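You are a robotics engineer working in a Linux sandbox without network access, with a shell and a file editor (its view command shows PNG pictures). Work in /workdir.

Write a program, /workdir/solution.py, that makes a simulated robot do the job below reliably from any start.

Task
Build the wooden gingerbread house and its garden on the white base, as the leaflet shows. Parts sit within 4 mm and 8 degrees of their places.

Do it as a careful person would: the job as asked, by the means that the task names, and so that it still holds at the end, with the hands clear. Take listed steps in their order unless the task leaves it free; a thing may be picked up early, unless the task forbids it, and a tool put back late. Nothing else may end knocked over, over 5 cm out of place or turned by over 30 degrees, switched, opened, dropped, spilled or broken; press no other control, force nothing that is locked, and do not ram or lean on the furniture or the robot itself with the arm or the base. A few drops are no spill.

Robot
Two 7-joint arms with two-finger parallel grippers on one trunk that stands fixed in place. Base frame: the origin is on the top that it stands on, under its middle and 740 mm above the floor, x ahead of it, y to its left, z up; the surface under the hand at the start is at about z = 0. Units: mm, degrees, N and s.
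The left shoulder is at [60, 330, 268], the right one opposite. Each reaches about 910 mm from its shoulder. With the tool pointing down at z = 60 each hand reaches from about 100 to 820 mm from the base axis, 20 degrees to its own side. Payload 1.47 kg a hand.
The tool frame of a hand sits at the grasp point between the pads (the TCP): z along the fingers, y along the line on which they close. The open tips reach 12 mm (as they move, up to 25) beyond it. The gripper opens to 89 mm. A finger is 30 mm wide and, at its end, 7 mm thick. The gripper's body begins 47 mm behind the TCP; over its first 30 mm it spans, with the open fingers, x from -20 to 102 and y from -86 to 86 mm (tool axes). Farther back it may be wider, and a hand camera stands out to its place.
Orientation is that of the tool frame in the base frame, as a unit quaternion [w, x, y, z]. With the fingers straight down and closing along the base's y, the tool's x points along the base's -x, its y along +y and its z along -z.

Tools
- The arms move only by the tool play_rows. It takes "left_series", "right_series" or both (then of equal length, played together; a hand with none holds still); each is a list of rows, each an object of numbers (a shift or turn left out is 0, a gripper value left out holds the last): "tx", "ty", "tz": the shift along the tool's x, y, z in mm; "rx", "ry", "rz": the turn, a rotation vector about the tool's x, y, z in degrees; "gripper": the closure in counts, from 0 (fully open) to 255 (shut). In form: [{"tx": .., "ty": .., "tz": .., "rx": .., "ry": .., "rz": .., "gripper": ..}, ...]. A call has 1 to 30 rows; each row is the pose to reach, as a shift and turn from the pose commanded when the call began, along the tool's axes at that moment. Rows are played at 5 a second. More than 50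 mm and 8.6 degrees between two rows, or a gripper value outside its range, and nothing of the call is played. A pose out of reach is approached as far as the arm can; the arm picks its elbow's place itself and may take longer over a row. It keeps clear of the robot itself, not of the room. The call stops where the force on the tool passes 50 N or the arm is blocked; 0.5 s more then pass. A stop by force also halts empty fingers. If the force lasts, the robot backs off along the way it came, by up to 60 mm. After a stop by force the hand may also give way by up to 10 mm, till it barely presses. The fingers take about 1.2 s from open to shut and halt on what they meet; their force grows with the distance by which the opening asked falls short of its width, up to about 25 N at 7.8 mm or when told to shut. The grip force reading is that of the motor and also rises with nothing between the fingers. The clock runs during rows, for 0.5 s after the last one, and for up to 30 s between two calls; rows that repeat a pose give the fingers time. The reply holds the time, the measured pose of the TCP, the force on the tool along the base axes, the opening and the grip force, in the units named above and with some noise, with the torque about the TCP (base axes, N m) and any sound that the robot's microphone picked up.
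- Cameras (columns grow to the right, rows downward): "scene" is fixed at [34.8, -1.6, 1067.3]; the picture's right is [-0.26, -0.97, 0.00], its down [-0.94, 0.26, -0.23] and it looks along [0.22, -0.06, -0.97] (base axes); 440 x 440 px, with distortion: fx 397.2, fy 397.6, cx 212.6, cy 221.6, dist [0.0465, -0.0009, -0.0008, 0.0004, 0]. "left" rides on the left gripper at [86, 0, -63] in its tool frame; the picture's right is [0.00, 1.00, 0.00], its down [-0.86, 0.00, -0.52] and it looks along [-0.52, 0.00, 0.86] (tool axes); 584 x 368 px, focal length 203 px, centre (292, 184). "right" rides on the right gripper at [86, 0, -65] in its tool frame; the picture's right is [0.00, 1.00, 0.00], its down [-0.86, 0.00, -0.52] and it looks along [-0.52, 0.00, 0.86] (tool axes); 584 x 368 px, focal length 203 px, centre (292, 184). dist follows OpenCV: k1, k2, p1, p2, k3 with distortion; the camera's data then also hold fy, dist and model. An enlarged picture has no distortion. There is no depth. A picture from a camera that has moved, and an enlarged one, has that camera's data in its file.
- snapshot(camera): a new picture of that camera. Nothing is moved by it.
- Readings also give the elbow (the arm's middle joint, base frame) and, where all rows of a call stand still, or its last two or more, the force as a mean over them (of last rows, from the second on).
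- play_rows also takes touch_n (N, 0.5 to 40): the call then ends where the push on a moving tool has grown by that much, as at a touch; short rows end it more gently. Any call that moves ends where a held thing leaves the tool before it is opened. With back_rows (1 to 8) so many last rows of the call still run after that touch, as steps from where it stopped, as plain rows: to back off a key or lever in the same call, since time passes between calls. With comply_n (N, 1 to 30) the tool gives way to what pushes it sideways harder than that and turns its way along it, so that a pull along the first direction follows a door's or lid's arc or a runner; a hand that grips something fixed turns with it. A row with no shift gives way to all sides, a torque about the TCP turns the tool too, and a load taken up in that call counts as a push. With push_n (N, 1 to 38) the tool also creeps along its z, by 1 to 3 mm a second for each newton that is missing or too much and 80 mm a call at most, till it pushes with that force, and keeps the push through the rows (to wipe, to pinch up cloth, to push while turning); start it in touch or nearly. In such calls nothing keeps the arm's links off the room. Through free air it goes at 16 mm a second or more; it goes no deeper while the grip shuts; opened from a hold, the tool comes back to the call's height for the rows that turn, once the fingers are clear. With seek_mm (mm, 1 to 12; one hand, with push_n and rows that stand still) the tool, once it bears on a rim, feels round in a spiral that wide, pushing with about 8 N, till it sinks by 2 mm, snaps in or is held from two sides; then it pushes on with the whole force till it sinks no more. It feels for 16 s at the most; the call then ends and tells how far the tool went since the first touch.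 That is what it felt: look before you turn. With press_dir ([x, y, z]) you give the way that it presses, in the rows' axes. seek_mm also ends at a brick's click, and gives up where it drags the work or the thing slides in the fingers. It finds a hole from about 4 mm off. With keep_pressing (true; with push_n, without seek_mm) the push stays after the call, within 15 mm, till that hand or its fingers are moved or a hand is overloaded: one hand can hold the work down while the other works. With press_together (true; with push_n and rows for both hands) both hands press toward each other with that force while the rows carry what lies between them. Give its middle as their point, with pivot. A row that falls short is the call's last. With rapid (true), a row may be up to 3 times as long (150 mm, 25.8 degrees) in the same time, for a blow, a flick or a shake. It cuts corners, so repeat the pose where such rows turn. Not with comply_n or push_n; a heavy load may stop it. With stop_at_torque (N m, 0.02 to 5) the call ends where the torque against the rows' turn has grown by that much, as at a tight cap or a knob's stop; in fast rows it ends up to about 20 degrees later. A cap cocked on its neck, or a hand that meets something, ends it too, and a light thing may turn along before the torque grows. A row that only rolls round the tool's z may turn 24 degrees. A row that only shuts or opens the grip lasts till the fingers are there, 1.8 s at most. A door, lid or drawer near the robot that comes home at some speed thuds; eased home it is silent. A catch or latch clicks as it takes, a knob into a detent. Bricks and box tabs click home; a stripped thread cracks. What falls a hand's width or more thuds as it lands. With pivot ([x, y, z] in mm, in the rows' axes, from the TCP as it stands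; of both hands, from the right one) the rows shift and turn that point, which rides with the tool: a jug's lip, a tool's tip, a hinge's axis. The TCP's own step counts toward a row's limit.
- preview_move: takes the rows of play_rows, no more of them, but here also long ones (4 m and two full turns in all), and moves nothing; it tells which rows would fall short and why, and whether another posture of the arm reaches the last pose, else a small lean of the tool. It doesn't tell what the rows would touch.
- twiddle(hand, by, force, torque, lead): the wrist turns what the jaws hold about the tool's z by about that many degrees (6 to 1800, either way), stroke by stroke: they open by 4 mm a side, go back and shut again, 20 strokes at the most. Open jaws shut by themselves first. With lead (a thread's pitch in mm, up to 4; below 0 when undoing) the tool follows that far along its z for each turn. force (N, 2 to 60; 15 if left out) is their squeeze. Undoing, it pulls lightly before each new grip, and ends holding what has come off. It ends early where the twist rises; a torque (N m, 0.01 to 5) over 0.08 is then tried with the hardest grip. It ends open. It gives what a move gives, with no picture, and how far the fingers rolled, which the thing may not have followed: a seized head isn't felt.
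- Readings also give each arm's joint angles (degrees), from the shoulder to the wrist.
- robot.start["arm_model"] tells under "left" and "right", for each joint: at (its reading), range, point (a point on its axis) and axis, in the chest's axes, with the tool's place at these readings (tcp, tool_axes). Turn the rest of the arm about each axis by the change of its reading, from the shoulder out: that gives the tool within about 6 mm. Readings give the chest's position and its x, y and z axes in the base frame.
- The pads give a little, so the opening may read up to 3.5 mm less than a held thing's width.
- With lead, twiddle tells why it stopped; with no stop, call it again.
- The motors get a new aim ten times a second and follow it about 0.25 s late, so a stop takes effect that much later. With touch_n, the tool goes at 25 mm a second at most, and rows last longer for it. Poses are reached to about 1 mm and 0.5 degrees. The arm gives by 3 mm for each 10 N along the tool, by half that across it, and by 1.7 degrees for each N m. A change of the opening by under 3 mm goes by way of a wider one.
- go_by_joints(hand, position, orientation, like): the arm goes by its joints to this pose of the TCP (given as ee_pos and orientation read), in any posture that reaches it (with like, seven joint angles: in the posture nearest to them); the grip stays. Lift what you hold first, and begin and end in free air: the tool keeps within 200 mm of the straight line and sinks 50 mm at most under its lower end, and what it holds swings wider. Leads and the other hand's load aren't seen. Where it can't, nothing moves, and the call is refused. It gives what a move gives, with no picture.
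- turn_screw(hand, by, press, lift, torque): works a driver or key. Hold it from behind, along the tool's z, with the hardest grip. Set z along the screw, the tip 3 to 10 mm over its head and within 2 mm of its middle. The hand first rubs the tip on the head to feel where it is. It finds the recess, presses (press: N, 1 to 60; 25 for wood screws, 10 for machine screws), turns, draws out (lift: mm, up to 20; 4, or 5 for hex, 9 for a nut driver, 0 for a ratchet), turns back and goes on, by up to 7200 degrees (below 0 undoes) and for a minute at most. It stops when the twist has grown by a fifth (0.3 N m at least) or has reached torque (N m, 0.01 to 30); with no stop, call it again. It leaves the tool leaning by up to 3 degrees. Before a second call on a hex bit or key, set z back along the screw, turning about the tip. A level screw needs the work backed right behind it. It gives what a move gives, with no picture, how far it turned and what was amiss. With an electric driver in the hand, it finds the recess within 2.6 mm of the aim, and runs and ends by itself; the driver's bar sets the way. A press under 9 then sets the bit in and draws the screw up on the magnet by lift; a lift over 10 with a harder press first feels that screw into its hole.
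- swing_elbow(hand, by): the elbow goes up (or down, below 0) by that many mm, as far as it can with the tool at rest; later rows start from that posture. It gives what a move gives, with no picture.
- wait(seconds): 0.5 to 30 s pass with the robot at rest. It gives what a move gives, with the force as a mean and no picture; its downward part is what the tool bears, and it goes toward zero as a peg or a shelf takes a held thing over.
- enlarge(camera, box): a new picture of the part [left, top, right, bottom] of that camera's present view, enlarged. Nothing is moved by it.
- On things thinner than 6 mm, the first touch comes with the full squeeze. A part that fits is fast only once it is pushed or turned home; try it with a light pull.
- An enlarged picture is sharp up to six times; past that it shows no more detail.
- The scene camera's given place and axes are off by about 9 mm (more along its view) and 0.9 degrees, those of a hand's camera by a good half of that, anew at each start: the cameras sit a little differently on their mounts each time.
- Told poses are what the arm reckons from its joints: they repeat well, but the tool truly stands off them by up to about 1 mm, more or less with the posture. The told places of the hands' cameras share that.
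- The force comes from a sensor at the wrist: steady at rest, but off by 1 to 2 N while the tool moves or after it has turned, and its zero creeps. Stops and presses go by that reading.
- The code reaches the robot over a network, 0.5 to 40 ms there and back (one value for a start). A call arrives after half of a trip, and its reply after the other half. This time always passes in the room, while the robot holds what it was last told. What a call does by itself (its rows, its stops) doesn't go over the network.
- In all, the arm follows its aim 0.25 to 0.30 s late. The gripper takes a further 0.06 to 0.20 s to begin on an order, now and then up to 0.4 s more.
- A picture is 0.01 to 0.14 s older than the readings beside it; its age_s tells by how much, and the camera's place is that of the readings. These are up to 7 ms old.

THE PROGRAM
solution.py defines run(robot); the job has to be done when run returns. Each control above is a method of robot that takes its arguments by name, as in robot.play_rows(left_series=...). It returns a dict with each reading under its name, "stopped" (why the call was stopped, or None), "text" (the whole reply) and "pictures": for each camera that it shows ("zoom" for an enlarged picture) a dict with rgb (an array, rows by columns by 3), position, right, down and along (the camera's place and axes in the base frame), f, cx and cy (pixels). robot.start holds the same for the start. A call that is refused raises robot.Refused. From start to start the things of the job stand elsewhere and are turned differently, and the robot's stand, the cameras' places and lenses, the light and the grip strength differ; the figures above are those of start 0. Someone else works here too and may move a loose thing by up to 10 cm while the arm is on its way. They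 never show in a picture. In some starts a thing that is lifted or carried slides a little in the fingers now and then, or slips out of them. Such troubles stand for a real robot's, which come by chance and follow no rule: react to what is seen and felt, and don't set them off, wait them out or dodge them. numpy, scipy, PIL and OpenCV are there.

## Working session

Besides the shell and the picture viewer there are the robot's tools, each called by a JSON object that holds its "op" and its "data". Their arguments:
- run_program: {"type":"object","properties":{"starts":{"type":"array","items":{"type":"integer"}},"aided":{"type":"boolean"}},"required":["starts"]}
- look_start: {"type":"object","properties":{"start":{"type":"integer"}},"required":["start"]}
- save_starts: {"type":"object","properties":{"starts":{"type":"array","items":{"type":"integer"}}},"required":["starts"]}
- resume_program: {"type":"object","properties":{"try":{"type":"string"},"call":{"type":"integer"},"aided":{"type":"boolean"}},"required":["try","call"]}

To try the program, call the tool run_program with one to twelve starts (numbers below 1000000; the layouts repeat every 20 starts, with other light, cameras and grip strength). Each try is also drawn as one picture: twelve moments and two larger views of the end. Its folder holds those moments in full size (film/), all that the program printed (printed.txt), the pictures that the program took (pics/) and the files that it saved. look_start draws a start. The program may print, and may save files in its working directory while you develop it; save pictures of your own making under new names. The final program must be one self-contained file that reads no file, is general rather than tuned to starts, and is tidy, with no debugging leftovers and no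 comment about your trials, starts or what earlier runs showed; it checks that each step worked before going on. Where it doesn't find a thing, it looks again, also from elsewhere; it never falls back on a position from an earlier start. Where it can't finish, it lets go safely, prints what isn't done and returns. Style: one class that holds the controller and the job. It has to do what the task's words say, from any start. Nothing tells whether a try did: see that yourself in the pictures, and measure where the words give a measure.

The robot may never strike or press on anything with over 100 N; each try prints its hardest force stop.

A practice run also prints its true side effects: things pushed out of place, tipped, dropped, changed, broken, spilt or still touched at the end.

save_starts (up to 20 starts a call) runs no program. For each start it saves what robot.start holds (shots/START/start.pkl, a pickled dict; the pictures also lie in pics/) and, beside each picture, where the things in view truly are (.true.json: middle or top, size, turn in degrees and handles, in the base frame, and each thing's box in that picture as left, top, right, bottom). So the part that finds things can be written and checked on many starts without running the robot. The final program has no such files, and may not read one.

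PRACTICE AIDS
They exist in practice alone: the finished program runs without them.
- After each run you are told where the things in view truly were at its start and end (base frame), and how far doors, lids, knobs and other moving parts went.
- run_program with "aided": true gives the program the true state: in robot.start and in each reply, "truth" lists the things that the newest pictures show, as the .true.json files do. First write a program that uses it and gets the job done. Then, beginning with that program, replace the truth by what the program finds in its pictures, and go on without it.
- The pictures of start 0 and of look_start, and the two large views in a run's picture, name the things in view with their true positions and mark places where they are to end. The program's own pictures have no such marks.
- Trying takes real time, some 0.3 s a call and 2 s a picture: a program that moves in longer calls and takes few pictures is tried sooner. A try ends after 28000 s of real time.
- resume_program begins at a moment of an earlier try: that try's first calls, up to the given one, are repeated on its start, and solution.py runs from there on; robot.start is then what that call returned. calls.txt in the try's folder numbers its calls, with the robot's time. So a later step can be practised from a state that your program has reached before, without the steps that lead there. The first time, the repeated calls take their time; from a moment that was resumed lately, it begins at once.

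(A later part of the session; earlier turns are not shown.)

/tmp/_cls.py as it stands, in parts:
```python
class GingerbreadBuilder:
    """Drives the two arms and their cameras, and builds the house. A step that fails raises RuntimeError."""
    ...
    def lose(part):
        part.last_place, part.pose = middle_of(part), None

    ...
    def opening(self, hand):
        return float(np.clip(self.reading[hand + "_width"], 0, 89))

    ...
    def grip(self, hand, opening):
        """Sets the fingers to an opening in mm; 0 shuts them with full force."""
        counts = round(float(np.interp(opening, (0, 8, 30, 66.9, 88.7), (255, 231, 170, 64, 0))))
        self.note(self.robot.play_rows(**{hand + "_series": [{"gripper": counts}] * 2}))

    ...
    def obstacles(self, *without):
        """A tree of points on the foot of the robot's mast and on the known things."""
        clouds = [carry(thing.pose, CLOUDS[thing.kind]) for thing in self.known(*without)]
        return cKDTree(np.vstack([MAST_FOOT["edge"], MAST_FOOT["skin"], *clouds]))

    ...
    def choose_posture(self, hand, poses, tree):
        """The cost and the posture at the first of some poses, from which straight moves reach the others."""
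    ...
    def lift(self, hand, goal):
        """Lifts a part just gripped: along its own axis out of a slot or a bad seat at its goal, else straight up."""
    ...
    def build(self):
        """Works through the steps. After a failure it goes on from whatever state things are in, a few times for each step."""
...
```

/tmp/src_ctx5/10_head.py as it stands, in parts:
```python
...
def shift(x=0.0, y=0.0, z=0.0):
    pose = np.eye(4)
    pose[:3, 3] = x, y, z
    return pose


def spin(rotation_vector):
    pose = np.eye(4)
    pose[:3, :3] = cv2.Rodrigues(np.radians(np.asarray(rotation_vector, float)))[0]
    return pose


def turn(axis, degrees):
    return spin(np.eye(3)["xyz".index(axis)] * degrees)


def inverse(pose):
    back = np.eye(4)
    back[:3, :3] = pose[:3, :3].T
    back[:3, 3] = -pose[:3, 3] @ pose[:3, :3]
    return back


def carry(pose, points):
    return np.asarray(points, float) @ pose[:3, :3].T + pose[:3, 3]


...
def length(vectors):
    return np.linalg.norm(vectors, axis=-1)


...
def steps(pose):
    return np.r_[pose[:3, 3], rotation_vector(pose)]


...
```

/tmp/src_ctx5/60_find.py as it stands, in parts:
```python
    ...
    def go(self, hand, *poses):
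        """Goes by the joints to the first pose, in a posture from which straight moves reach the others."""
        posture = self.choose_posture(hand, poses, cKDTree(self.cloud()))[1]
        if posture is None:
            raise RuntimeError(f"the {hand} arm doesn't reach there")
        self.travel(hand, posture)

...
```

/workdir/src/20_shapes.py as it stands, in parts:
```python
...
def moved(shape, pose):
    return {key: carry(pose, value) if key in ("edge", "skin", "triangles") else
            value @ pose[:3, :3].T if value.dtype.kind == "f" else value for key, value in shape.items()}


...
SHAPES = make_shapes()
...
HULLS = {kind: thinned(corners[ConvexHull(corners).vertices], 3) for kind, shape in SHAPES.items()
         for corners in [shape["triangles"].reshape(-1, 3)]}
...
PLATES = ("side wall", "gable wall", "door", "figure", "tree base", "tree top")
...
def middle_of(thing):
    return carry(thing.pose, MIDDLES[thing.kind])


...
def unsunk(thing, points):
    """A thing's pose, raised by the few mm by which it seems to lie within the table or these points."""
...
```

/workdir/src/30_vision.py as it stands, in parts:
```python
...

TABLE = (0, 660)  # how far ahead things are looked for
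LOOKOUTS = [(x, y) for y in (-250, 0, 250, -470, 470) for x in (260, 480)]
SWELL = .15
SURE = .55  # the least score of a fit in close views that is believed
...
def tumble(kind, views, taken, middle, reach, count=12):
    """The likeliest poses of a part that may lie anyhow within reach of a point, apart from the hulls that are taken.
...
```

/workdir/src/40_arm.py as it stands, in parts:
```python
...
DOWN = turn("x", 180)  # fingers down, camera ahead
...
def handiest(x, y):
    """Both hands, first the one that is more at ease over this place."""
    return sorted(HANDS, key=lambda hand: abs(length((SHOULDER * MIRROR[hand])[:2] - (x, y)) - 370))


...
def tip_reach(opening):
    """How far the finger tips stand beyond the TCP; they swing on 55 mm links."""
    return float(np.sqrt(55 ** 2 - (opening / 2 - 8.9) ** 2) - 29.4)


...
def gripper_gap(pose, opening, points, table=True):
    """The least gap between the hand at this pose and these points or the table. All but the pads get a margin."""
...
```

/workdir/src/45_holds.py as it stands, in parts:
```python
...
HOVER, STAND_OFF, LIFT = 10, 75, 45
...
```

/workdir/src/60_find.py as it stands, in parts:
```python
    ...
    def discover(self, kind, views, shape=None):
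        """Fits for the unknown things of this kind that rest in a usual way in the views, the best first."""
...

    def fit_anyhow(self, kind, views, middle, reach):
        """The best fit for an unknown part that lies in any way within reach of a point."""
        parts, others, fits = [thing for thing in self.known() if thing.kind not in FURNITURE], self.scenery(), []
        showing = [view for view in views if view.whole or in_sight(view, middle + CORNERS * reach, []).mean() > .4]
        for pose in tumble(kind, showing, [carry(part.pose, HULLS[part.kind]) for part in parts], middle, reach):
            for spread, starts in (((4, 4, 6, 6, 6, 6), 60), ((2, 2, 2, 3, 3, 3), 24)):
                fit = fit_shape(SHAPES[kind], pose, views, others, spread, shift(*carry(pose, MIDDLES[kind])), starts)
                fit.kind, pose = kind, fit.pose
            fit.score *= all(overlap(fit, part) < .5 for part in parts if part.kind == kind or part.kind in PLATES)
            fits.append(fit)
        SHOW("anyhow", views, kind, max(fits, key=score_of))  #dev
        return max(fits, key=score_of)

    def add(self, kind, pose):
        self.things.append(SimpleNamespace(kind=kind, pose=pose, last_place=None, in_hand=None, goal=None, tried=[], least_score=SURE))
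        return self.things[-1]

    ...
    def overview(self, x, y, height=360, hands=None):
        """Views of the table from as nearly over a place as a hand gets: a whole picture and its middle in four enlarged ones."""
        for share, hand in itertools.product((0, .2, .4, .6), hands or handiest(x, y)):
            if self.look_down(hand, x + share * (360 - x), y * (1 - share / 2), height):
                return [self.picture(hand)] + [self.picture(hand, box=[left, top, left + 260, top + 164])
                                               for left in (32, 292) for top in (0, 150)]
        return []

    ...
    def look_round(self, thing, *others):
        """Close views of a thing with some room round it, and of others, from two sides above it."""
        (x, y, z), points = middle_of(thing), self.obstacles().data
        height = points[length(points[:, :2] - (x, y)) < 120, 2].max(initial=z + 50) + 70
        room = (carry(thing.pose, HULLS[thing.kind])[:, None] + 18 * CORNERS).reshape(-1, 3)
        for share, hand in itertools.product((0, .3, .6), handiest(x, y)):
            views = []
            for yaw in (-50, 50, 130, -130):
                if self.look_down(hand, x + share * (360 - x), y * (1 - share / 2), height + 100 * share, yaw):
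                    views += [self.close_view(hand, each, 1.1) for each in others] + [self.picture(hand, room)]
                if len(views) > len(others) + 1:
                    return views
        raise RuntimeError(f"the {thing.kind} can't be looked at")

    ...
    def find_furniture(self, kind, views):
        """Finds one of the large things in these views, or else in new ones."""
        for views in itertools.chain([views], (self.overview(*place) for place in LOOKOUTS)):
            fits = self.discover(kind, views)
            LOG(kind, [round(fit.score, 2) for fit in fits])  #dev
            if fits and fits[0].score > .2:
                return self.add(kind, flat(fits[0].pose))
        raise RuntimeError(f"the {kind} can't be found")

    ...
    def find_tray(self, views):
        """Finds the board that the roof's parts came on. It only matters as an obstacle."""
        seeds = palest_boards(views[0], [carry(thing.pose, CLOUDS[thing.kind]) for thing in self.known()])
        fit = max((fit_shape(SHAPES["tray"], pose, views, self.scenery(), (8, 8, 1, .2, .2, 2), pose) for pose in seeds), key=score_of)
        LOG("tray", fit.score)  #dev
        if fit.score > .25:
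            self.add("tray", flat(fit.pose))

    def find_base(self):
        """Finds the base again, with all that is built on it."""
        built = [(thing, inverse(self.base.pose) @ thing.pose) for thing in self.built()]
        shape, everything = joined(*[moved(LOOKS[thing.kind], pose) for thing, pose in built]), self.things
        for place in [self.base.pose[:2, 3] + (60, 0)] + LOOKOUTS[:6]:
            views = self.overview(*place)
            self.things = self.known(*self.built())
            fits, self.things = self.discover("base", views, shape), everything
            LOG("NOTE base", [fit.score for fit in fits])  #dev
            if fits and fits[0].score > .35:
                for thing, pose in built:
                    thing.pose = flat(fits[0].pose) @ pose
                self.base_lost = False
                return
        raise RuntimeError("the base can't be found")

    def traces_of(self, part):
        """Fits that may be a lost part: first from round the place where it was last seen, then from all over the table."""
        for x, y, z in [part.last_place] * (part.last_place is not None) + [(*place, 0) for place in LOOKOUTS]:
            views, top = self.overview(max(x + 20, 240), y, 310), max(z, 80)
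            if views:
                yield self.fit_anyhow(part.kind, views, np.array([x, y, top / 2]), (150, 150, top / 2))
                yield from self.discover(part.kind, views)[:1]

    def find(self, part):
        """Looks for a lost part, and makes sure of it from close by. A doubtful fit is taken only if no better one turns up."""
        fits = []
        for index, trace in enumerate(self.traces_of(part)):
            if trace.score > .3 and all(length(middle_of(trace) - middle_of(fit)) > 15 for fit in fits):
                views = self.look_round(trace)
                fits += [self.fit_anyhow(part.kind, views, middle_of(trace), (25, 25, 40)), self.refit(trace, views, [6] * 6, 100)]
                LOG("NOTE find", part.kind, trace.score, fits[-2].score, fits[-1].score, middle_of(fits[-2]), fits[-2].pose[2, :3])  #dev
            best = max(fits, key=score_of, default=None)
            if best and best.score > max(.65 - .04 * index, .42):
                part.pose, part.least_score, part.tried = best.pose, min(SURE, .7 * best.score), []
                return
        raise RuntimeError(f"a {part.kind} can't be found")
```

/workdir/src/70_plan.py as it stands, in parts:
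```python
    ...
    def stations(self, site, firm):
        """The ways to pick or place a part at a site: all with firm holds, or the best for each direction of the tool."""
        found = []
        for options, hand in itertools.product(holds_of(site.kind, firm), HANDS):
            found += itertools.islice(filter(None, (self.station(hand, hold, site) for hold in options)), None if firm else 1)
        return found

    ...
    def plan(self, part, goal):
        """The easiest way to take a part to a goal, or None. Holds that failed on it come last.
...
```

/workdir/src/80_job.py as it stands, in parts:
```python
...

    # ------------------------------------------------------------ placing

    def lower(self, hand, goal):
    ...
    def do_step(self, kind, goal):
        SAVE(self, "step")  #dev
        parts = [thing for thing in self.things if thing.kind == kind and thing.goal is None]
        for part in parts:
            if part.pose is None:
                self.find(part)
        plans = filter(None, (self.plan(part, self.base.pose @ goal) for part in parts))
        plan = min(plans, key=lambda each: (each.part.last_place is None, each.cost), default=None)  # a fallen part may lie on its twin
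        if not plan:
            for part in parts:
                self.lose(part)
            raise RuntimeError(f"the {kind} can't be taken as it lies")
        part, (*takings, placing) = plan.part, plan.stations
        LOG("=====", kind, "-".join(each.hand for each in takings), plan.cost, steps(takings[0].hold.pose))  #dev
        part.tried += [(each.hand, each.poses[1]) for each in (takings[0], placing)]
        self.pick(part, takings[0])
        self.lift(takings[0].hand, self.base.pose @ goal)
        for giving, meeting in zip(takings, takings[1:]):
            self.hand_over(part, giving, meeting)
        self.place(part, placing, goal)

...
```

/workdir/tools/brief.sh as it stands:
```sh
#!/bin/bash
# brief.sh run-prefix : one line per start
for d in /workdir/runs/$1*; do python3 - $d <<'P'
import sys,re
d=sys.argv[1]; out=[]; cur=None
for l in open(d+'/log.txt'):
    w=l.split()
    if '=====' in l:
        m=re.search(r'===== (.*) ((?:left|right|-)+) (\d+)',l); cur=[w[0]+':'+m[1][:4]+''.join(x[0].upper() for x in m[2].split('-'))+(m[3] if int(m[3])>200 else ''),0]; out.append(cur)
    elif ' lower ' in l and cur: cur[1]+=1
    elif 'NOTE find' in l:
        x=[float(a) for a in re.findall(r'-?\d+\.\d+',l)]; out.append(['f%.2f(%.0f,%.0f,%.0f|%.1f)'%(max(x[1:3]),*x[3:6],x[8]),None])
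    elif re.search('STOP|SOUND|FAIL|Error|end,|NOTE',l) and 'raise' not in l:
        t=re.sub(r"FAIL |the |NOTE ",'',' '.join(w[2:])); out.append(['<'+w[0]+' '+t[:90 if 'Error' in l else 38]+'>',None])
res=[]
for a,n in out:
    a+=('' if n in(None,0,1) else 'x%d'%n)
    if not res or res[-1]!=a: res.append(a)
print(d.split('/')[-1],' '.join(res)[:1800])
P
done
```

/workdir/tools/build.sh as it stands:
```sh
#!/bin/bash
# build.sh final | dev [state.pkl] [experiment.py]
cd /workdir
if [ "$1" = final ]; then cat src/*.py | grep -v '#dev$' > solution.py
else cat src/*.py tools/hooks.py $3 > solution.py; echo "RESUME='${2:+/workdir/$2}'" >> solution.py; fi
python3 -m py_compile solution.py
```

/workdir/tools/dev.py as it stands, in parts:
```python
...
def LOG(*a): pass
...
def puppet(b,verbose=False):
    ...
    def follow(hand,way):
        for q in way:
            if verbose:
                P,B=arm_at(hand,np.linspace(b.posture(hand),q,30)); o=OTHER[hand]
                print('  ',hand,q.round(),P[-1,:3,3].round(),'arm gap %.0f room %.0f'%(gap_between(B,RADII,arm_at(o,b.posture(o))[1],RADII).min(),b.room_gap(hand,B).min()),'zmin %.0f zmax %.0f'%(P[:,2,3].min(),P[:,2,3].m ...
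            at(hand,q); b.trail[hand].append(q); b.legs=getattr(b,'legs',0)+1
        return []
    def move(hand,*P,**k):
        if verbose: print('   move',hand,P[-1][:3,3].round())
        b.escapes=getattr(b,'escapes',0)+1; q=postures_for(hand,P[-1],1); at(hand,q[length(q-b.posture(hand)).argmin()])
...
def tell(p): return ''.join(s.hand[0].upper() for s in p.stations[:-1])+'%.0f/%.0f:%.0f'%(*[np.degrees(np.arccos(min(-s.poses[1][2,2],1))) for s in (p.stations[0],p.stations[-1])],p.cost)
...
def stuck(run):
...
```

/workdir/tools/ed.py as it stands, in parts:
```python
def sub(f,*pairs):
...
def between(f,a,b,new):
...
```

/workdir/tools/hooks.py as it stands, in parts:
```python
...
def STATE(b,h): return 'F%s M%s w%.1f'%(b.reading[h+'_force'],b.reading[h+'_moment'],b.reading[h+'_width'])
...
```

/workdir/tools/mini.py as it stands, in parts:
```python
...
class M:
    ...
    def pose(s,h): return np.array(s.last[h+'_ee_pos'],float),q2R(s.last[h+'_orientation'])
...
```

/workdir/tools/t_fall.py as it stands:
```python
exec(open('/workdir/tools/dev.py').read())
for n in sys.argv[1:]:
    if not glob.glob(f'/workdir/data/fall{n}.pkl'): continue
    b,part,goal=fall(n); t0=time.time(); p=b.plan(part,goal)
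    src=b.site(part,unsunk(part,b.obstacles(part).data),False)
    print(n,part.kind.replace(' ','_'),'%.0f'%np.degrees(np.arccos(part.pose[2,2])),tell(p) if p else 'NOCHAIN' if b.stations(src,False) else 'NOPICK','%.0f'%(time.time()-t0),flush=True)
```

```bash
cd /workdir && python3 - <<'E'
exec(open('/workdir/tools/ed.py').read())
sub('src/30_vision.py','TABLE = (0, 660)','TABLE = (0, 740)','[(x, y) for y in (-250, 0, 250, -470, 470) for x in (260, 480)]','np.array([(x, y, 0) for x in (430, 200, 660) for y in (-250, 0, 250, -470, 470)])')
sub('src/60_find.py','if fit.score > .25:\n            self.add("tray"','if fit.score > .2:\n            self.add("tray"',
'(self.overview(*place) for place in LOOKOUTS)','(self.overview(x, y) for x, y, _ in LOOKOUTS)',
'''        for place in [self.base.pose[:2, 3] + (60, 0)] + LOOKOUTS[:6]:
            views = self.overview(*place)''','''        for x, y, _ in [self.base.pose[:3, 3] + (60, 0, 0), *LOOKOUTS[:3]]:
            views = self.overview(x, y)''',
'''        raise RuntimeError(f"the {thing.kind} can't be looked at")''','''        return []''',
'''    def fit_anyhow(self, kind, views, middle, reach):
        """The best fit for an unknown part that lies in any way within reach of a point."""''','''    def fit_anyhow(self, kind, views, middle, reach, guesses=()):
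        """The best fit for an unknown part that lies in any way within reach of a point, or about as guessed."""''',
'''        for pose in tumble(kind, showing, [carry(part.pose, HULLS[part.kind]) for part in parts], middle, reach):''',
'''        for pose in [*guesses, *tumble(kind, showing, [carry(part.pose, HULLS[part.kind]) for part in parts], middle, reach)]:''')
between('src/60_find.py','    def traces_of(',None,'''    def traces_of(self, part):
        """Fits that may be a lost part: first from round the place where it was last seen, then from all over the table."""
        last = LOOKOUTS[0] if part.last_place is None else part.last_place
        for x, y, z in [last, *sorted(LOOKOUTS, key=lambda place: length(place - last))]:
            views, top = self.overview(max(x + 20, 240), y, 310), max(z, 80)
            if views:
                yield self.fit_anyhow(part.kind, views, np.array([x, y, top / 2]), (150, 150, top / 2))
                yield from self.discover(part.kind, views)[:1]

    def find(self, part):
        """Looks for a lost part, and makes sure of it from close by. A doubtful fit is taken only if no better one turns up."""
        fits = []
        for index, trace in enumerate(self.traces_of(part)):
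            fresh = trace.score > .3 and all(length(middle_of(trace) - middle_of(fit)) > 15 for fit in fits)
            views = fresh and self.look_round(trace)
            if views:
                guesses = [shift(rise / 2, 0, rise) @ trace.pose for rise in (-10, 0, 10)]
                fits.append(self.fit_anyhow(part.kind, views, middle_of(trace), (25, 25, 40), guesses))
                LOG("NOTE find", part.kind, trace.score, fits[-1].score, 0.0, middle_of(fits[-1]), fits[-1].pose[2, :3])  #dev
            best = max(fits, key=score_of, default=None)
            if best and best.score > max(.65 - .025 * index, .42):
                part.pose, part.least_score, part.tried = best.pose, min(SURE, .7 * best.score), []
                return
        raise RuntimeError(f"a {part.kind} can't be found")

''')
s=open('/workdir/src/70_plan.py').read()
open('/workdir/src/70_plan.py','w').write(s.rstrip('\n')+'''

    def drags(self, part):
        """Ways to drag a part toward open ground with shut fingers on its middle: a hand, its pose there, and a shift."""
        site = self.site(part, unsunk(part, self.obstacles(part).data), placing=False)
        shape, middle = moved(SHAPES[part.kind], site.pose), middle_of(part)
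        top = shape["skin"][shape["outward"][:, 2] > .3]
        spot, above = top[length(top - top.mean(0)).argmin()], middle + np.outer((10, 25, 60), (0, 0, 1))
        ways = []
        for yaw in range(0, 360, 20):
            ways += itertools.takewhile(lambda way: site.tree.query(shape["edge"] + way + (0, 0, 4))[0].min() > 1.5,
                                        [turn("z", yaw)[:3, 0] * distance for distance in range(10, 71, 5)])
        ways = [way for way in ways if length(way) > 22 and length((middle + way - (340, 0, 0)) / (230, 600, np.inf)) < 1]
        tools = [shift(*spot) @ turn("z", side) @ turn("y", lean) @ turn("z", yaw) @ DOWN @ shift(z=-tip_reach(0))
                 for lean in (0, 20, 35) for side in range(0, 360 if lean else 1, 45) for yaw in range(0, 360, 30)]
        for way in sorted(ways, key=lambda way: -np.log(site.tree.query(above + way)[0].clip(1, 80)).sum())[:12:3]:
            for tool in tools:
                poses = [tool @ shift(z=-STAND_OFF), tool, shift(*way / 2) @ tool, shift(*way) @ tool]
                if all(gripper_gap(pose, 0, site.near) > 3 for pose in poses):
                    yield from ((hand, tool, way) for hand in handiest(*spot[:2]) if self.choose_posture(hand, poses, site.tree)[0] < 600)

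''')
sub('src/80_job.py','''        if not plan:
            for part in parts:
                self.lose(part)
            raise''','''        if not plan:
            self.drag(min(parts, key=lambda part: part.last_place is None))
            raise''','''    # ------------------------------------------------------------ placing
''','''    def drag(self, part):
        """Drags a part that can't be taken as it lies toward open ground, if there is a way. It has to be found anew."""
        drag = next(self.drags(part), None)
        if drag:
            hand, tool, way = drag
            self.grip(hand, 0)
            self.go(hand, tool @ shift(z=-STAND_OFF), tool, shift(*way) @ tool)
            self.move(hand, tool @ shift(z=-25), pace=10)
            self.move(hand, tool @ shift(z=5), pace=2, touch_n=2.5)
            LOG("NOTE drag", way, steps(inverse(tool) @ self.tool[hand])[:3], STATE(self, hand))  #dev
            self.move(hand, shift(*way) @ self.aim[hand], pace=4, push_n=4, press_dir=(-tool[2, :3]).tolist())
            LOG("dragged", self.tool[hand][:3, 3] - tool[:3, 3], STATE(self, hand))  #dev
            self.move(hand, self.aim[hand] @ shift(z=-STAND_OFF), pace=10)
        self.lose(part)

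    # ------------------------------------------------------------ placing
''')
sub('tools/t_fall.py',"'NOCHAIN' if b.stations(src,False) else 'NOPICK'","('NOCHAIN' if b.stations(src,False) else 'NOPICK')+''.join('+%s%.0f,%.0f'%(h[0],*w[:2]) for h,_,w in itertools.islice(b.drags(part),1))")
E
tools/par.sh tools/t_fall.py 50 82 92 152 57 75 70 100 45 183 153 | tr '\n' '|'; cat > /tmp/a.py <<'E'
exec(open('/workdir/tools/dev.py').read())
for run in ('030_start0','030_start13','030_start5'):
    b,part,goal=stuck(run); p=b.plan(part,goal); print(run,p and tell(p),[(h,w) for h,_,w in itertools.islice(b.drags(part),1)])
E
python3 /tmp/a.py
```

```text
50 tree_top 76 NOPICK+l54,-45 7|92 roof_panel 165 NOPICK+r25,0 7|57 side_wall 155 NOPICK+l-12,69 5|70 tree_base 90 NOPICK+l8,-44 5|45 candy_post 81 NOPICK+r-12,-69 24|153 tree_base 49 NOCHAIN+l34,-29 46|82 tree_top 95 NOPICK+l35,-61 5|152 tree_base 90 NOPICK+l-10,59 7|75 tree_base 6 NOCHAIN+l-12,-69 6|100 tree_top 99 NOPICK+l-23,-9 8|183 figure 103 NOPICK 16|030_start0 LR5/20:420 [('left', array([-65.78, -23.94,   0.  ]))]
030_start13 RL14/0:467 [('right', array([-35.  , -60.62,   0.  ]))]
030_start5 LR3/15:501 []
```

```bash
cd /workdir && cat > tools/drops.py <<'E'
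def experiment(b):
    """practice: lets some parts fall once soon after they are lifted"""
    rng=np.random.default_rng(int(np.sum(b.robot.start['pictures']['scene']['rgb'].astype(int)))); lift=b.lift; plan=b.plan
    def dropping(h,goal):
        lift(h,goal); part=b.held[h]
        if hasattr(part,'dropped'): return
        part.dropped=True
        if rng.random()<SKIP.get(part.kind,.25): return
        to=goal[:3,3]-part.pose[:3,3]; f=rng.uniform(0,1)**2*.4; up=(rng.uniform(40,90) if part.kind in PLATES else rng.uniform(0,50))*(f>.04)
        b.move(h,shift(z=up)@b.aim[h],shift(*to[:2]*f,up)@b.aim[h]@spin(rng.normal(size=3)*(6,6,25)*min(3*f+.2,1)))
        b.held[h]=None; b.lose(part); b.grip(h,b.opening(h)+12); b.robot.wait(seconds=1); part.todrag=rng.random()<DRAG
        raise RuntimeError('drop')
    def planning(part,goal):
        if getattr(part,'todrag',0) and abs(part.pose[2,2])<.9 and sum(t.kind==part.kind and t.goal is None for t in b.things)==1: part.todrag=0; return None
        return plan(part,goal)
    GingerbreadBuilder.lift=staticmethod(dropping); GingerbreadBuilder.plan=staticmethod(planning)
    global print; print=lambda s: 'Trouble' in s or __import__('builtins').print(s)
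    b.build()
SKIP={'roof panel':.7,'side wall':.7,'gable wall':.7,'candy post':.5}; DRAG=.3
E
tools/build.sh dev "" tools/drops.py
```

```text
(no output)
```

{"op": "run_program", "data": {"starts": [1,2,4,8,12,14,17,19], "aided": true}}

```text
start 1: the program ran to its end; ended at 1137 s after 810 calls; force stops 0; side effects: none; picture: runs/031_start1/film.png
truly, at the start (base frame, mm): snow base middle [295.0, -77.0, 11.0], turned 0.0 degrees; side wall middle [313.0, 234.0, 54.0], turned -90.0 degrees; side wall middle [245.0, 234.0, 54.0], turned -90.0 degrees; gable wall middle [449.0, 235.0, 72.0], turned -90.0 degrees; gable wall middle [381.0, 235.0, 72.0], turned -90.0 degrees; roof panel middle [282.0, -290.0, 33.0], turned -92.0 degrees; roof panel middle [496.0, -435.0, 22.0], turned 63.0 degrees; icing ridge middle [167.0, -455.0, 25.0], turned 98.0 degrees; chimney middle [337.0, -460.0, 26.0], turned 13.0 degrees; toy door middle [246.0, 97.0, 42.0], turned -90.0 degrees; tree base middle [382.0, 98.0, 43.0], turned -90.0 degrees; tree top middle [450.0, 98.0, 51.0], turned -90.0 degrees; cookie figure middle [314.0, 97.0, 50.0], turned -90.0 degrees; candy post middle [443.0, -203.0, 8.0], turned 9.0 degrees; candy post middle [291.0, -504.0, 30.0], turned -74.0 degrees; gingerbread house leaflet middle [614.0, -102.0, 133.0], turned -89.0 degrees
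truly, at the end (base frame, mm): snow base middle [295.0, -77.0, 11.0], turned 0.0 degrees; side wall middle [210.0, -51.0, 54.0], turned -90.0 degrees; side wall middle [302.0, -52.0, 54.0], turned -90.0 degrees; gable wall middle [255.0, -7.0, 84.0], turned 180.0 degrees; gable wall middle [255.0, -96.0, 84.0], turned 180.0 degrees; roof panel middle [302.0, -51.0, 124.0], turned 0.0 degrees; roof panel middle [208.0, -51.0, 124.0], turned 180.0 degrees; icing ridge middle [255.0, -51.0, 158.0], turned 0.0 degrees; chimney middle [255.0, -51.0, 177.0], turned 90.0 degrees; toy door middle [255.0, -108.0, 42.0], turned 179.0 degrees; tree base middle [382.0, -27.0, 43.0], turned -1.0 degrees; tree top middle [382.0, -28.0, 63.0], turned -90.0 degrees; cookie figure middle [373.0, -135.0, 50.0], turned 0.0 degrees; candy post middle [302.0, -151.0, 40.0], turned 173.0 degrees; candy post middle [207.0, -150.0, 40.0], turned -100.0 degrees; roof board middle [350.0, -361.0, 11.0], turned -92.0 degrees
The house and its garden are built.

start 2: the program ran to its end; ended at 442 s after 282 calls; force stops 0; side effects: none; picture: runs/031_start2/film.png
truly, at the start (base frame, mm): snow base middle [184.0, 154.0, 11.0], turned 0.0 degrees; side wall middle [334.0, 458.0, 54.0], turned -87.0 degrees; side wall middle [266.0, 454.0, 54.0], turned -87.0 degrees; gable wall middle [470.0, 464.0, 72.0], turned -87.0 degrees; gable wall middle [402.0, 461.0, 72.0], turned -87.0 degrees; roof panel middle [186.0, -154.0, 19.0], turned 9.0 degrees; roof panel middle [429.0, -61.0, 33.0], turned -89.0 degrees; icing ridge middle [173.0, 18.0, 19.0], turned -91.0 degrees; chimney middle [390.0, -181.0, 26.0], turned 39.0 degrees; toy door middle [273.0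, 318.0, 42.0], turned -87.0 degrees; tree base middle [409.0, 324.0, 43.0], turned -87.0 degrees; tree top middle [477.0, 328.0, 51.0], turned -87.0 degrees; cookie figure middle [341.0, 321.0, 50.0], turned -87.0 degrees; candy post middle [348.0, -208.0, 40.0], turned -19.0 degrees; candy post middle [248.0, -269.0, 30.0], turned -152.0 degrees; wall board middle [371.0, 407.0, 11.0], turned -87.0 degrees
truly, at the end (base frame, mm): snow base middle [89.0, 156.0, 11.0], turned 1.0 degrees; side wall middle [2.0, 180.0, 54.0], turned 91.0 degrees; side wall middle [95.0, 180.0, 54.0], turned 91.0 degrees; gable wall middle [470.0, 464.0, 72.0], turned -87.0 degrees; gable wall middle [393.0, 461.0, 72.0], turned -87.0 degrees; roof panel middle [186.0, -154.0, 19.0], turned 9.0 degrees; roof panel middle [429.0, -61.0, 33.0], turned -89.0 degrees; icing ridge middle [173.0, 18.0, 19.0], turned -91.0 degrees; chimney middle [390.0, -181.0, 26.0], turned 39.0 degrees; toy door middle [273.0, 317.0, 42.0], turned -87.0 degrees; tree base middle [409.0, 324.0, 43.0], turned -87.0 degrees; tree top middle [477.0, 328.0, 51.0], turned -87.0 degrees; cookie figure middle [341.0, 321.0, 50.0], turned -87.0 degrees; candy post middle [348.0, -208.0, 40.0], turned -19.0 degrees; candy post middle [248.0, -269.0, 30.0], turned -152.0 degrees; wall board middle [371.0, 407.0, 11.0], turned -87.0 degrees
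Not done: gable wall, gable wall, door, roof panel, roof panel, ridge, chimney, tree base, tree top, candy post, candy post, figure

start 4: the program ran to its end; ended at 1717 s after 1072 calls; force stops 0; side effects: none; picture: runs/031_start4/film.png
truly, at the start (base frame, mm): snow base middle [284.0, 24.0, 11.0], turned 0.0 degrees; side wall middle [320.0, 367.0, 54.0], turned -91.0 degrees; side wall middle [252.0, 369.0, 54.0], turned -91.0 degrees; gable wall middle [456.0, 363.0, 72.0], turned -91.0 degrees; gable wall middle [388.0, 365.0, 72.0], turned -91.0 degrees; roof panel middle [180.0, -191.0, 19.0], turned 33.0 degrees; roof panel middle [450.0, -398.0, 22.0], turned 103.0 degrees; icing ridge middle [509.0, -250.0, 27.0], turned -91.0 degrees; chimney middle [196.0, -324.0, 16.0], turned -179.0 degrees; toy door middle [248.0, 232.0, 42.0], turned -91.0 degrees; tree base middle [384.0, 228.0, 43.0], turned -91.0 degrees; tree top middle [452.0, 226.0, 51.0], turned -91.0 degrees; cookie figure middle [316.0, 230.0, 50.0], turned -91.0 degrees; candy post middle [486.0, -93.0, 30.0], turned -108.0 degrees; candy post middle [444.0, -73.0, 30.0], turned 152.0 degrees; gingerbread house leaflet middle [630.0, 30.0, 133.0], turned -90.0 degrees
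truly, at the end (base frame, mm): snow base middle [284.0, 24.0, 11.0], turned 0.0 degrees; side wall middle [198.0, 49.0, 54.0], turned -90.0 degrees; side wall middle [290.0, 49.0, 54.0], turned 90.0 degrees; gable wall middle [244.0, 93.0, 84.0], turned 180.0 degrees; gable wall middle [244.0, 5.0, 84.0], turned 180.0 degrees; roof panel middle [291.0, 50.0, 124.0], turned 180.0 degrees; roof panel middle [197.0, 50.0, 124.0], turned 180.0 degrees; icing ridge middle [244.0, 52.0, 158.0], turned 0.0 degrees; chimney middle [244.0, 52.0, 177.0], turned -90.0 degrees; toy door middle [244.0, -7.0, 42.0], turned -179.0 degrees; tree base middle [370.0, 74.0, 43.0], turned 180.0 degrees; tree top middle [370.0, 74.0, 63.0], turned -90.0 degrees; cookie figure middle [316.0, 230.0, 50.0], turned -91.0 degrees; candy post middle [513.0, -126.0, 8.0], turned -17.0 degrees; candy post middle [196.0, -49.0, 40.0], turned 78.0 degrees; wall board middle [352.0, 314.0, 11.0], turned -91.0 degrees
Not done: candy post, figure

start 8: the program ran to its end; ended at 1091 s after 867 calls; force stops 0; side effects: none; picture: runs/031_start8/film.png
truly, at the start (base frame, mm): snow base middle [280.0, -101.0, 11.0], turned -175.0 degrees; side wall middle [324.0, 259.0, 54.0], turned -86.0 degrees; side wall middle [257.0, 255.0, 54.0], turned -86.0 degrees; gable wall middle [460.0, 268.0, 72.0], turned -86.0 degrees; gable wall middle [392.0, 263.0, 72.0], turned -86.0 degrees; roof panel middle [285.0, -292.0, 33.0], turned -90.0 degrees; roof panel middle [425.0, -292.0, 33.0], turned -90.0 degrees; icing ridge middle [321.0, -499.0, 28.0], turned 12.0 degrees; chimney middle [527.0, -405.0, 11.0], turned 116.0 degrees; toy door middle [265.0, 118.0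, 42.0], turned -86.0 degrees; tree base middle [401.0, 127.0, 43.0], turned -86.0 degrees; tree top middle [469.0, 131.0, 51.0], turned -86.0 degrees; cookie figure middle [333.0, 122.0, 50.0], turned -86.0 degrees; candy post middle [225.0, -369.0, 40.0], turned 89.0 degrees; candy post middle [490.0, -497.0, 30.0], turned 34.0 degrees; wall board middle [362.0, 209.0, 11.0], turned -86.0 degrees
truly, at the end (base frame, mm): snow base middle [280.0, -101.0, 11.0], turned -175.0 degrees; side wall middle [369.0, -117.0, 54.0], turned -85.0 degrees; side wall middle [277.0, -127.0, 54.0], turned 95.0 degrees; gable wall middle [328.0, -166.0, 84.0], turned 6.0 degrees; gable wall middle [319.0, -78.0, 84.0], turned -174.0 degrees; roof panel middle [277.0, -128.0, 124.0], turned -174.0 degrees; roof panel middle [370.0, -118.0, 124.0], turned 6.0 degrees; icing ridge middle [324.0, -125.0, 158.0], turned 6.0 degrees; chimney middle [321.0, -108.0, 177.0], turned -174.0 degrees; toy door middle [317.0, -65.0, 42.0], turned -174.0 degrees; tree base middle [401.0, 127.0, 43.0], turned -86.0 degrees; tree top middle [469.0, 131.0, 51.0], turned -86.0 degrees; cookie figure middle [333.0, 122.0, 50.0], turned -86.0 degrees; candy post middle [225.0, -369.0, 40.0], turned 89.0 degrees; candy post middle [490.0, -497.0, 30.0], turned 34.0 degrees; wall board middle [362.0, 209.0, 11.0], turned -86.0 degrees
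Not done: tree base, tree top, candy post, candy post, figure

start 12: the program ran to its end; ended at 1162 s after 791 calls; force stops 0; side effects: none; picture: runs/031_start12/film.png
truly, at the start (base frame, mm): snow base middle [363.0, -63.0, 11.0], turned -92.0 degrees; side wall middle [321.0, 272.0, 54.0], turned -90.0 degrees; side wall middle [253.0, 272.0, 54.0], turned -90.0 degrees; gable wall middle [457.0, 272.0, 72.0], turned -90.0 degrees; gable wall middle [389.0, 272.0, 72.0], turned -90.0 degrees; roof panel middle [285.0, -292.0, 33.0], turned -90.0 degrees; roof panel middle [425.0, -292.0, 33.0], turned -90.0 degrees; icing ridge middle [168.0, -491.0, 23.0], turned -32.0 degrees; chimney middle [447.0, -521.0, 11.0], turned -3.0 degrees; toy door middle [253.0, 135.0, 42.0], turned -90.0 degrees; tree base middle [389.0, 135.0, 43.0], turned -90.0 degrees; tree top middle [457.0, 135.0, 51.0], turned -90.0 degrees; cookie figure middle [321.0, 135.0, 50.0], turned -90.0 degrees; candy post middle [203.0, -165.0, 30.0], turned 111.0 degrees; candy post middle [191.0, -389.0, 30.0], turned 60.0 degrees; wall board middle [355.0, 220.0, 11.0], turned -90.0 degrees
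truly, at the end (base frame, mm): snow base middle [363.0, -63.0, 11.0], turned -92.0 degrees; side wall middle [388.0, -71.0, 54.0], turned 178.0 degrees; side wall middle [391.0, 21.0, 54.0], turned -2.0 degrees; gable wall middle [434.0, -26.0, 84.0], turned 88.0 degrees; gable wall middle [346.0, -23.0, 84.0], turned 88.0 degrees; roof panel middle [392.0, 22.0, 124.0], turned -92.0 degrees; roof panel middle [389.0, -71.0, 124.0], turned -92.0 degrees; icing ridge middle [391.0, -25.0, 158.0], turned -92.0 degrees; chimney middle [391.0, -24.0, 177.0], turned -2.0 degrees; toy door middle [332.0, -22.0, 42.0], turned 88.0 degrees; tree base middle [410.0, -151.0, 43.0], turned 88.0 degrees; tree top middle [485.0, 77.0, 13.0], turned 67.0 degrees; cookie figure middle [321.0, 135.0, 50.0], turned -90.0 degrees; candy post middle [203.0, -165.0, 30.0], turned 111.0 degrees; candy post middle [139.0, -420.0, 9.0], turned -77.0 degrees; wall board middle [355.0, 220.0, 11.0], turned -90.0 degrees
Not done: tree top, candy post, candy post, figure

start 14: the program ran to its end; ended at 661 s after 452 calls; force stops 0; side effects: none; picture: runs/031_start14/film.png
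truly, at the start (base frame, mm): snow base middle [374.0, 199.0, 11.0], turned -1.0 degrees; side wall middle [301.0, 540.0, 54.0], turned -80.0 degrees; side wall middle [234.0, 528.0, 54.0], turned -80.0 degrees; gable wall middle [434.0, 565.0, 72.0], turned -80.0 degrees; gable wall middle [367.0, 552.0, 72.0], turned -80.0 degrees; roof panel middle [157.0, -128.0, 18.0], turned -55.0 degrees; roof panel middle [425.0, 8.0, 33.0], turned -90.0 degrees; icing ridge middle [165.0, 113.0, 19.0], turned 19.0 degrees; chimney middle [429.0, -236.0, 16.0], turned 107.0 degrees; toy door middle [259.0, 393.0, 42.0], turned -80.0 degrees; tree base middle [392.0, 418.0, 43.0], turned -80.0 degrees; tree top middle [459.0, 430.0, 51.0], turned -80.0 degrees; cookie figure middle [325.0, 405.0, 50.0], turned -80.0 degrees; candy post middle [519.0, -50.0, 30.0], turned 69.0 degrees; candy post middle [325.0, -129.0, 40.0], turned 176.0 degrees; wall board middle [343.0, 495.0, 11.0], turned -80.0 degrees
truly, at the end (base frame, mm): snow base middle [374.0, 199.0, 11.0], turned -1.0 degrees; side wall middle [289.0, 225.0, 54.0], turned -91.0 degrees; side wall middle [381.0, 223.0, 54.0], turned -91.0 degrees; gable wall middle [334.0, 180.0, 84.0], turned 179.0 degrees; gable wall middle [337.0, 268.0, 84.0], turned 179.0 degrees; roof panel middle [157.0, -128.0, 18.0], turned -55.0 degrees; roof panel middle [425.0, 8.0, 33.0], turned -90.0 degrees; icing ridge middle [165.0, 113.0, 19.0], turned 19.0 degrees; chimney middle [429.0, -236.0, 16.0], turned 107.0 degrees; toy door middle [326.0, 346.0, 18.0], turned 41.0 degrees; tree base middle [392.0, 418.0, 43.0], turned -80.0 degrees; tree top middle [459.0, 430.0, 51.0], turned -80.0 degrees; cookie figure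 middle [331.0, 406.0, 50.0], turned -80.0 degrees; candy post middle [519.0, -50.0, 30.0], turned 69.0 degrees; candy post middle [325.0, -129.0, 40.0], turned 176.0 degrees; napkin middle [345.0, -379.0, 21.0], its own corners [[372.0, -303.0, 1.0], [422.0, -384.0, 1.0], [329.0, -491.0, 1.0], [260.0, -427.0, 1.0]], 27% lying open
Not done: door, roof panel, roof panel, ridge, chimney, tree base, tree top, candy post, candy post, figure

start 17: the program ran to its end; ended at 1108 s after 742 calls; force stops 0; side effects: none; picture: runs/031_start17/film.png
truly, at the start (base frame, mm): snow base middle [308.0, -118.0, 11.0], turned -18.0 degrees; side wall middle [282.0, 221.0, 54.0], turned -90.0 degrees; side wall middle [214.0, 220.0, 54.0], turned -90.0 degrees; gable wall middle [418.0, 222.0, 72.0], turned -90.0 degrees; gable wall middle [350.0, 222.0, 72.0], turned -90.0 degrees; roof panel middle [248.0, -339.0, 33.0], turned -90.0 degrees; roof panel middle [388.0, -339.0, 33.0], turned -90.0 degrees; icing ridge middle [232.0, -587.0, 19.0], turned -101.0 degrees; chimney middle [303.0, -418.0, 26.0], turned 87.0 degrees; toy door middle [215.0, 83.0, 42.0], turned -90.0 degrees; tree base middle [351.0, 85.0, 43.0], turned -90.0 degrees; tree top middle [419.0, 85.0, 51.0], turned -90.0 degrees; cookie figure middle [283.0, 84.0, 50.0], turned -90.0 degrees; candy post middle [306.0, -468.0, 40.0], turned 53.0 degrees; gingerbread house leaflet middle [580.0, -120.0, 133.0], turned -90.0 degrees; wall board middle [316.0, 169.0, 11.0], turned -90.0 degrees
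truly, at the end (base frame, mm): snow base middle [308.0, -118.0, 11.0], turned -18.0 degrees; side wall middle [321.0, -95.0, 54.0], turned -107.0 degrees; side wall middle [233.0, -68.0, 54.0], turned 73.0 degrees; gable wall middle [264.0, -124.0, 84.0], turned 162.0 degrees; gable wall middle [290.0, -39.0, 84.0], turned 163.0 degrees; roof panel middle [322.0, -96.0, 124.0], turned -17.0 degrees; roof panel middle [232.0, -67.0, 124.0], turned -17.0 degrees; icing ridge middle [277.0, -80.0, 158.0], turned -17.0 degrees; chimney middle [277.0, -80.0, 177.0], turned -107.0 degrees; toy door middle [260.0, -136.0, 42.0], turned 162.0 degrees; tree base middle [405.0, -96.0, 43.0], turned 162.0 degrees; tree top middle [431.0, -8.0, 4.0], turned -180.0 degrees; cookie figure middle [283.0, 84.0, 50.0], turned -90.0 degrees; candy post middle [127.0, -547.0, 30.0], turned -95.0 degrees; candy post middle [306.0, -468.0, 40.0], turned 53.0 degrees; wall board middle [316.0, 169.0, 11.0], turned -90.0 degrees
Not done: tree top, candy post, candy post, figure

start 19: the program ran to its end; ended at 1214 s after 875 calls; force stops 0; side effects: none; picture: runs/031_start19/film.png
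truly, at the start (base frame, mm): snow base middle [306.0, 21.0, 11.0], turned 5.0 degrees; side wall middle [308.0, 357.0, 54.0], turned -83.0 degrees; side wall middle [241.0, 349.0, 54.0], turned -83.0 degrees; gable wall middle [443.0, 375.0, 72.0], turned -83.0 degrees; gable wall middle [375.0, 366.0, 72.0], turned -83.0 degrees; roof panel middle [304.0, -182.0, 33.0], turned -91.0 degrees; roof panel middle [444.0, -186.0, 33.0], turned -91.0 degrees; icing ridge middle [495.0, -394.0, 27.0], turned 9.0 degrees; chimney middle [315.0, -372.0, 26.0], turned -77.0 degrees; toy door middle [258.0, 213.0, 42.0], turned -83.0 degrees; tree base middle [393.0, 230.0, 43.0], turned -83.0 degrees; tree top middle [460.0, 239.0, 51.0], turned -83.0 degrees; cookie figure middle [325.0, 222.0, 50.0], turned -83.0 degrees; candy post middle [434.0, -343.0, 40.0], turned 135.0 degrees; candy post middle [164.0, -216.0, 30.0], turned -129.0 degrees; wall board middle [348.0, 310.0, 11.0], turned -83.0 degrees
truly, at the end (base frame, mm): snow base middle [306.0, 21.0, 11.0], turned 5.0 degrees; side wall middle [310.0, 46.0, 54.0], turned -85.0 degrees; side wall middle [218.0, 38.0, 54.0], turned -85.0 degrees; gable wall middle [260.0, 86.0, 84.0], turned 5.0 degrees; gable wall middle [268.0, -2.0, 84.0], turned -175.0 degrees; roof panel middle [218.0, 39.0, 124.0], turned -175.0 degrees; roof panel middle [311.0, 46.0, 124.0], turned 5.0 degrees; icing ridge middle [264.0, 42.0, 158.0], turned 5.0 degrees; chimney middle [264.0, 42.0, 177.0], turned 5.0 degrees; toy door middle [269.0, -14.0, 42.0], turned -175.0 degrees; tree base middle [387.0, 78.0, 43.0], turned -175.0 degrees; tree top middle [387.0, 78.0, 63.0], turned 95.0 degrees; cookie figure middle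 [389.0, -30.0, 50.0], turned 5.0 degrees; candy post middle [225.0, -61.0, 40.0], turned 90.0 degrees; candy post middle [321.0, -52.0, 40.0], turned 164.0 degrees; wall board middle [348.0, 310.0, 11.0], turned -83.0 degrees
The house and its garden are built.
```

```bash
cd /workdir; tools/brief.sh 031
```

```text
031_start1 56:sideR 87:sideR 122:gablL 158:gablL 195:doorL <218 drop> f0.95(310,41,25|0.0) 232:doorRLR835 314:roofR 349:roofL 385:ridgR <407 drop> f0.41(294,-206,37|1.0) f0.83(189,-298,25|1.0) 427:ridgL 465:chimR <487 drop> f0.76(335,-456,26|1.0) 500:chimR 534:treeL 569:treeL 602:candR 635:candLR451 <659 drop> f0.93(429,-188,8|0.2) 673:candRL458 730:figuL <752 SOUND ['heard: thud'] ['left_mean forc> <753 drop> f0.88(326,58,40|0.5) 766:figuR <810 end, real 2032 s>
031_start12 f0.79(191,-389,29|1.0) 69:sideR 105:sideR <127 drop> f0.81(253,270,66|1.0) 141:sideLx8 199:gablL <221 drop> f0.88(521,258,15|-0.2) 234:gablLR454 <252 gable wall slipped out of fingers> <253 STOP go_by_joints stopped (left hand):> <254 stopped (left hand): held thing left t> f0.86(517,263,15|-0.2) 267:gablLR449 325:gablL <332 gable wall isn't where it was> f0.77(397,273,71|1.0) 345:gablL 382:doorL 416:roofL 452:roofR 485:ridgR <507 drop> f0.83(241,-327,32|1.0) 520:ridgR 554:chimR206 590:treeL <612 SOUND ['heard: thud'] ['left_mean forc> <613 drop> f0.84(388,152,44|0.1) 626:treeRL413x2 687:treeL <710 drop> f0.93(485,78,12|-0.2) <724 tree top can't be taken as it lies> f0.90(485,78,12|-0.2) <737 tree top can't be taken as it lies> f0.92(485,78,13|-0.2) <750 tree top can't be taken as it lies> f0.92(485,78,12|-0.2) <763 tree top can't be taken as it lies> f0.90(485,78,13|-0.2) <776 tree top can't be taken as it lies> f0.93(485,78,12|-0.2) <789 tree top can't be taken as it lies> <791 end,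 real 2069 s>
031_start14 56:sideL <74 side wall slipped out of fingers> <75 STOP go_by_joints stopped (left hand):> <76 stopped (left hand): held thing left t> f0.90(235,526,58|1.0) 89:sideL <110 SOUND ['heard: thud'] ['left_mean forc> <111 drop> f0.91(271,502,46|0.5) 124:sideLR472 182:sideL <195 hand met something on its way to side > 196:sideL 229:gablL <252 drop> f0.88(348,430,83|1.0) 265:gablL 300:gablL 335:doorL <357 SOUND ['heard: thud'] ['left_mean forc> <358 drop> f0.85(319,349,19|0.3) <375 drag [60.00 0.00 0.00] [-0.35 -0.16 -1> <377 door can't be taken as it lies> f0.93(326,347,18|0.3) <391 door can't be taken as it lies> f0.93(326,347,18|0.3) <404 door can't be taken as it lies> f0.92(326,347,18|0.3) <417 door can't be taken as it lies> f0.94(326,347,17|0.3) <430 door can't be taken as it lies> f0.85(327,347,18|0.3) <447 drag [32.89 -11.97 0.00] [-0.49 0.33 -> <449 door can't be taken as it lies> <452 end, real 1350 s>
031_start17 55:sideRx2 91:sideRx2 126:gablR <148 SOUND ['heard: thud'] ['left_mean forc> <149 drop> f0.90(285,251,26|-0.0) 163:gablRL455 220:gablL <241 SOUND ['heard: thud'] ['left_mean forc> <242 drop> f0.93(331,189,25|-0.0) 255:gablRL461 314:doorL <336 SOUND ['heard: thud'] ['left_mean forc> <337 drop> f0.96(156,108,10|0.1) 352:doorRL438 411:roofR 448:roofL 483:ridgR 518:chimR 552:treeL 587:treeR <610 SOUND ['heard: thud'] ['left_mean forc> <611 drop> f0.90(461,-7,16|-0.3) <631 drag [-25.00 0.00 0.00] [-0.39 0.14 -6> <633 tree top can't be taken as it lies> f0.87(461,-7,15|-0.3) <653 drag [-23.49 8.55 0.00] [0.20 -0.39 -4> <655 tree top can't be taken as it lies> f0.91(461,-7,15|-0.3) <674 drag [-25.00 0.00 0.00] [0.47 -0.29 -3> <676 tree top can't be taken as it lies> f0.91(460,-7,15|-0.3) <695 drag [-25.00 0.00 0.00] [0.14 -0.01 -3> <697 tree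 top can't be taken as it lies> f0.92(460,-7,15|-0.3) <717 drag [-25.00 0.00 0.00] [-0.34 -0.39 -> <719 tree top can't be taken as it lies> f0.76(450,-5,3|0.0) <738 drag [-25.00 0.00 0.00] [-0.39 0.69 0.> <740 tree top can't be taken as it lies> <742 end, real 1986 s>
031_start19 56:sideL 91:sideL 125:gablL 161:gablL 196:doorL <219 drop> f0.95(282,182,25|-0.0) 233:doorRL419 295:roofL 329:roofL 363:ridgR <385 drop> f0.82(507,-394,23|1.0) 398:ridgR 433:chimR <454 SOUND ['heard: thud'] ['left_mean forc> <455 drop> f0.72(309,-334,26|-1.0) 468:chimR <478 chimney isn't where it was> f0.62(374,-355,26|1.0) 498:chimR 532:treeL <554 drop> f0.87(433,170,16|-0.3) 567:treeRL443x2 625:treeL <647 drop> f0.78(461,239,50|1.0) 660:treeL 694:candR 728:candL 763:figuR <785 SOUND ['heard: thud'] ['left_mean forc> <786 drop> f0.91(326,259,25|0.0) 800:figuRL412 <864 doubt figure 0.54 [0.49 0.21]> <875 end, real 2108 s>
031_start2 56:sideL 92:sideL <120 base isn't where it was> <127 base [0.641101958344003]> 131:sideL <170 drag [-19.15 -16.07 0.00] [0.39 -0.24 > <172 gable wall can't be taken as it lies> f0.91(393,460,72|1.0) <189 drag [-50.00 0.00 0.00] [0.61 0.23 -3.> <191 gable wall can't be taken as it lies> f0.88(402,461,72|1.0) <208 drag [12.50 -21.65 0.00] [0.29 0.35 -3> <210 gable wall can't be taken as it lies> f0.89(411,461,72|1.0) <227 drag [-50.00 0.00 0.00] [0.29 -0.02 -3> <229 gable wall can't be taken as it lies> f0.90(394,460,72|1.0) <246 drag [-50.00 0.00 0.00] [0.44 0.24 -3.> <248 gable wall can't be taken as it lies> f0.89(403,461,72|1.0) <261 gable wall can't be taken as it lies> f0.90(402,461,72|1.0) <278 drag [-30.00 0.00 0.00] [0.46 0.09 -3.> <280 gable wall can't be taken as it lies> <282 end, real 987 s>
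031_start4 56:sideL <78 drop> f0.91(255,357,65|1.0) 91:sideL 127:sideL 163:gablL <185 drop> f0.86(451,364,84|1.0) 198:gablL 233:gablL 269:doorL <292 drop> f0.81(247,241,35|0.3) <309 drag [12.50 -21.65 0.00] [0.04 -0.03 -> <311 door can't be taken as it lies> f0.74(247,240,32|0.2) 324:doorRL470x2 384:roofR 420:roofL 457:ridgR <476 drop> f0.92(470,-208,21|-0.5) 489:ridgRL460 546:chimR 580:treeL <602 SOUND ['heard: thud'] ['left_mean forc> <603 drop> f0.90(346,79,26|-0.0) <620 drag [12.16 68.94 0.00] [0.21 0.33 -1.> <622 tree base can't be taken as it lies> f0.94(353,131,21|0.1) 635:treeRLR821 714:treeL <736 SOUND ['heard: thud'] ['left_mean forc> <737 drop> f0.84(493,210,16|-0.3) 750:treeLR423 809:candL <817 candy post isn't where it was> f0.90(517,-124,8|0.2) 831:candL <839 candy post isn't where it was> f0.90(463,-59,8|0.1) 853:candRL451 <874 SOUND ['heard: thud'] ['left_mean forc> <875 drop> f0.85(279,-109,8|0.2) 890:candRL513 <954 drag [-12.16 68.94 0.00] [0.33 0.89 -2> <956 candy post can't be taken as it lies> f0.90(518,-124,9|0.2) <973 drag [-35.00 60.62 0.00] [0.30 0.59 -2> <975 candy post can't be taken as it lies> f0.89(514,-125,8|0.1) <992 drag [-12.16 68.94 0.00] [0.15 0.57 -3> <994 candy post can't be taken as it lies> f0.90(513,-126,7|0.2) <1011 drag [-12.16 68.94 0.00] [0.38 0.90 -1> <1013 candy post can't be taken as it lies> f0.89(514,-126,9|0.2) <1030 drag [-12.16 68.94 0.00] [0.56 -0.21 -> <1032 candy post can't be taken as it lies> f0.91(514,-127,8|0.2) <1049 drag [-12.16 68.94 0.00] [0.29 -0.41 -> <1051 candy post can't be taken as it lies> f0.87(513,-127,8|0.2) <1068 drag [-12.16 68.94 0.00] [0.34 -0.47 -> <1070 candy post can't be taken as it lies> <1072 end, real 2834 s>
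031_start8 56:sideR <75 drop> f0.94(233,250,23|-0.2) 90:sideLR509 149:sideR <164 hand met something on its way to side > 166:sideLx6 <214 doubt side wall 0.73 [3.07 1.20]> <223 doubt side wall 0.93 [7.64 5.99]> f0.94(368,-113,60|1.0) <236 side wall doesn't sit right> 236:sideL 270:gablL 305:gablL 340:doorR <362 SOUND ['heard: thud'] ['left_mean forc> <363 drop> f0.85(216,77,9|0.0) 377:doorRL423 <435 doubt door 0.00 [0.00 0.00]> 444:roofR 479:roofL <503 drop> f0.97(279,-278,32|1.0) 518:roofL 555:ridgR <577 SOUND ['heard: thud'] ['left_mean forc> <578 drop> f0.83(310,-467,28|1.0) 591:ridgR 625:chimR297 <626 there is no free way for right arm> 626:chimR303x11 <697 base isn't where it was> <704 base []> <711 base []> <718 base []> <725 base []> <725 base can't be found> <732 base []> <739 base []> <746 base []> <753 base []> <753 base can't be found> <760 base []> <767 base []> <774 base []> <781 base []> <781 base can't be found> <788 base []> <795 base []> <802 base []> <809 base []> <809 base can't be found> <816 base []> <823 base []> <830 base []> <837 base []> <837 base can't be found> <844 base []> <851 base []> <858 base []> <865 base []> <865 base can't be found> <867 end, real 1942 s>
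```

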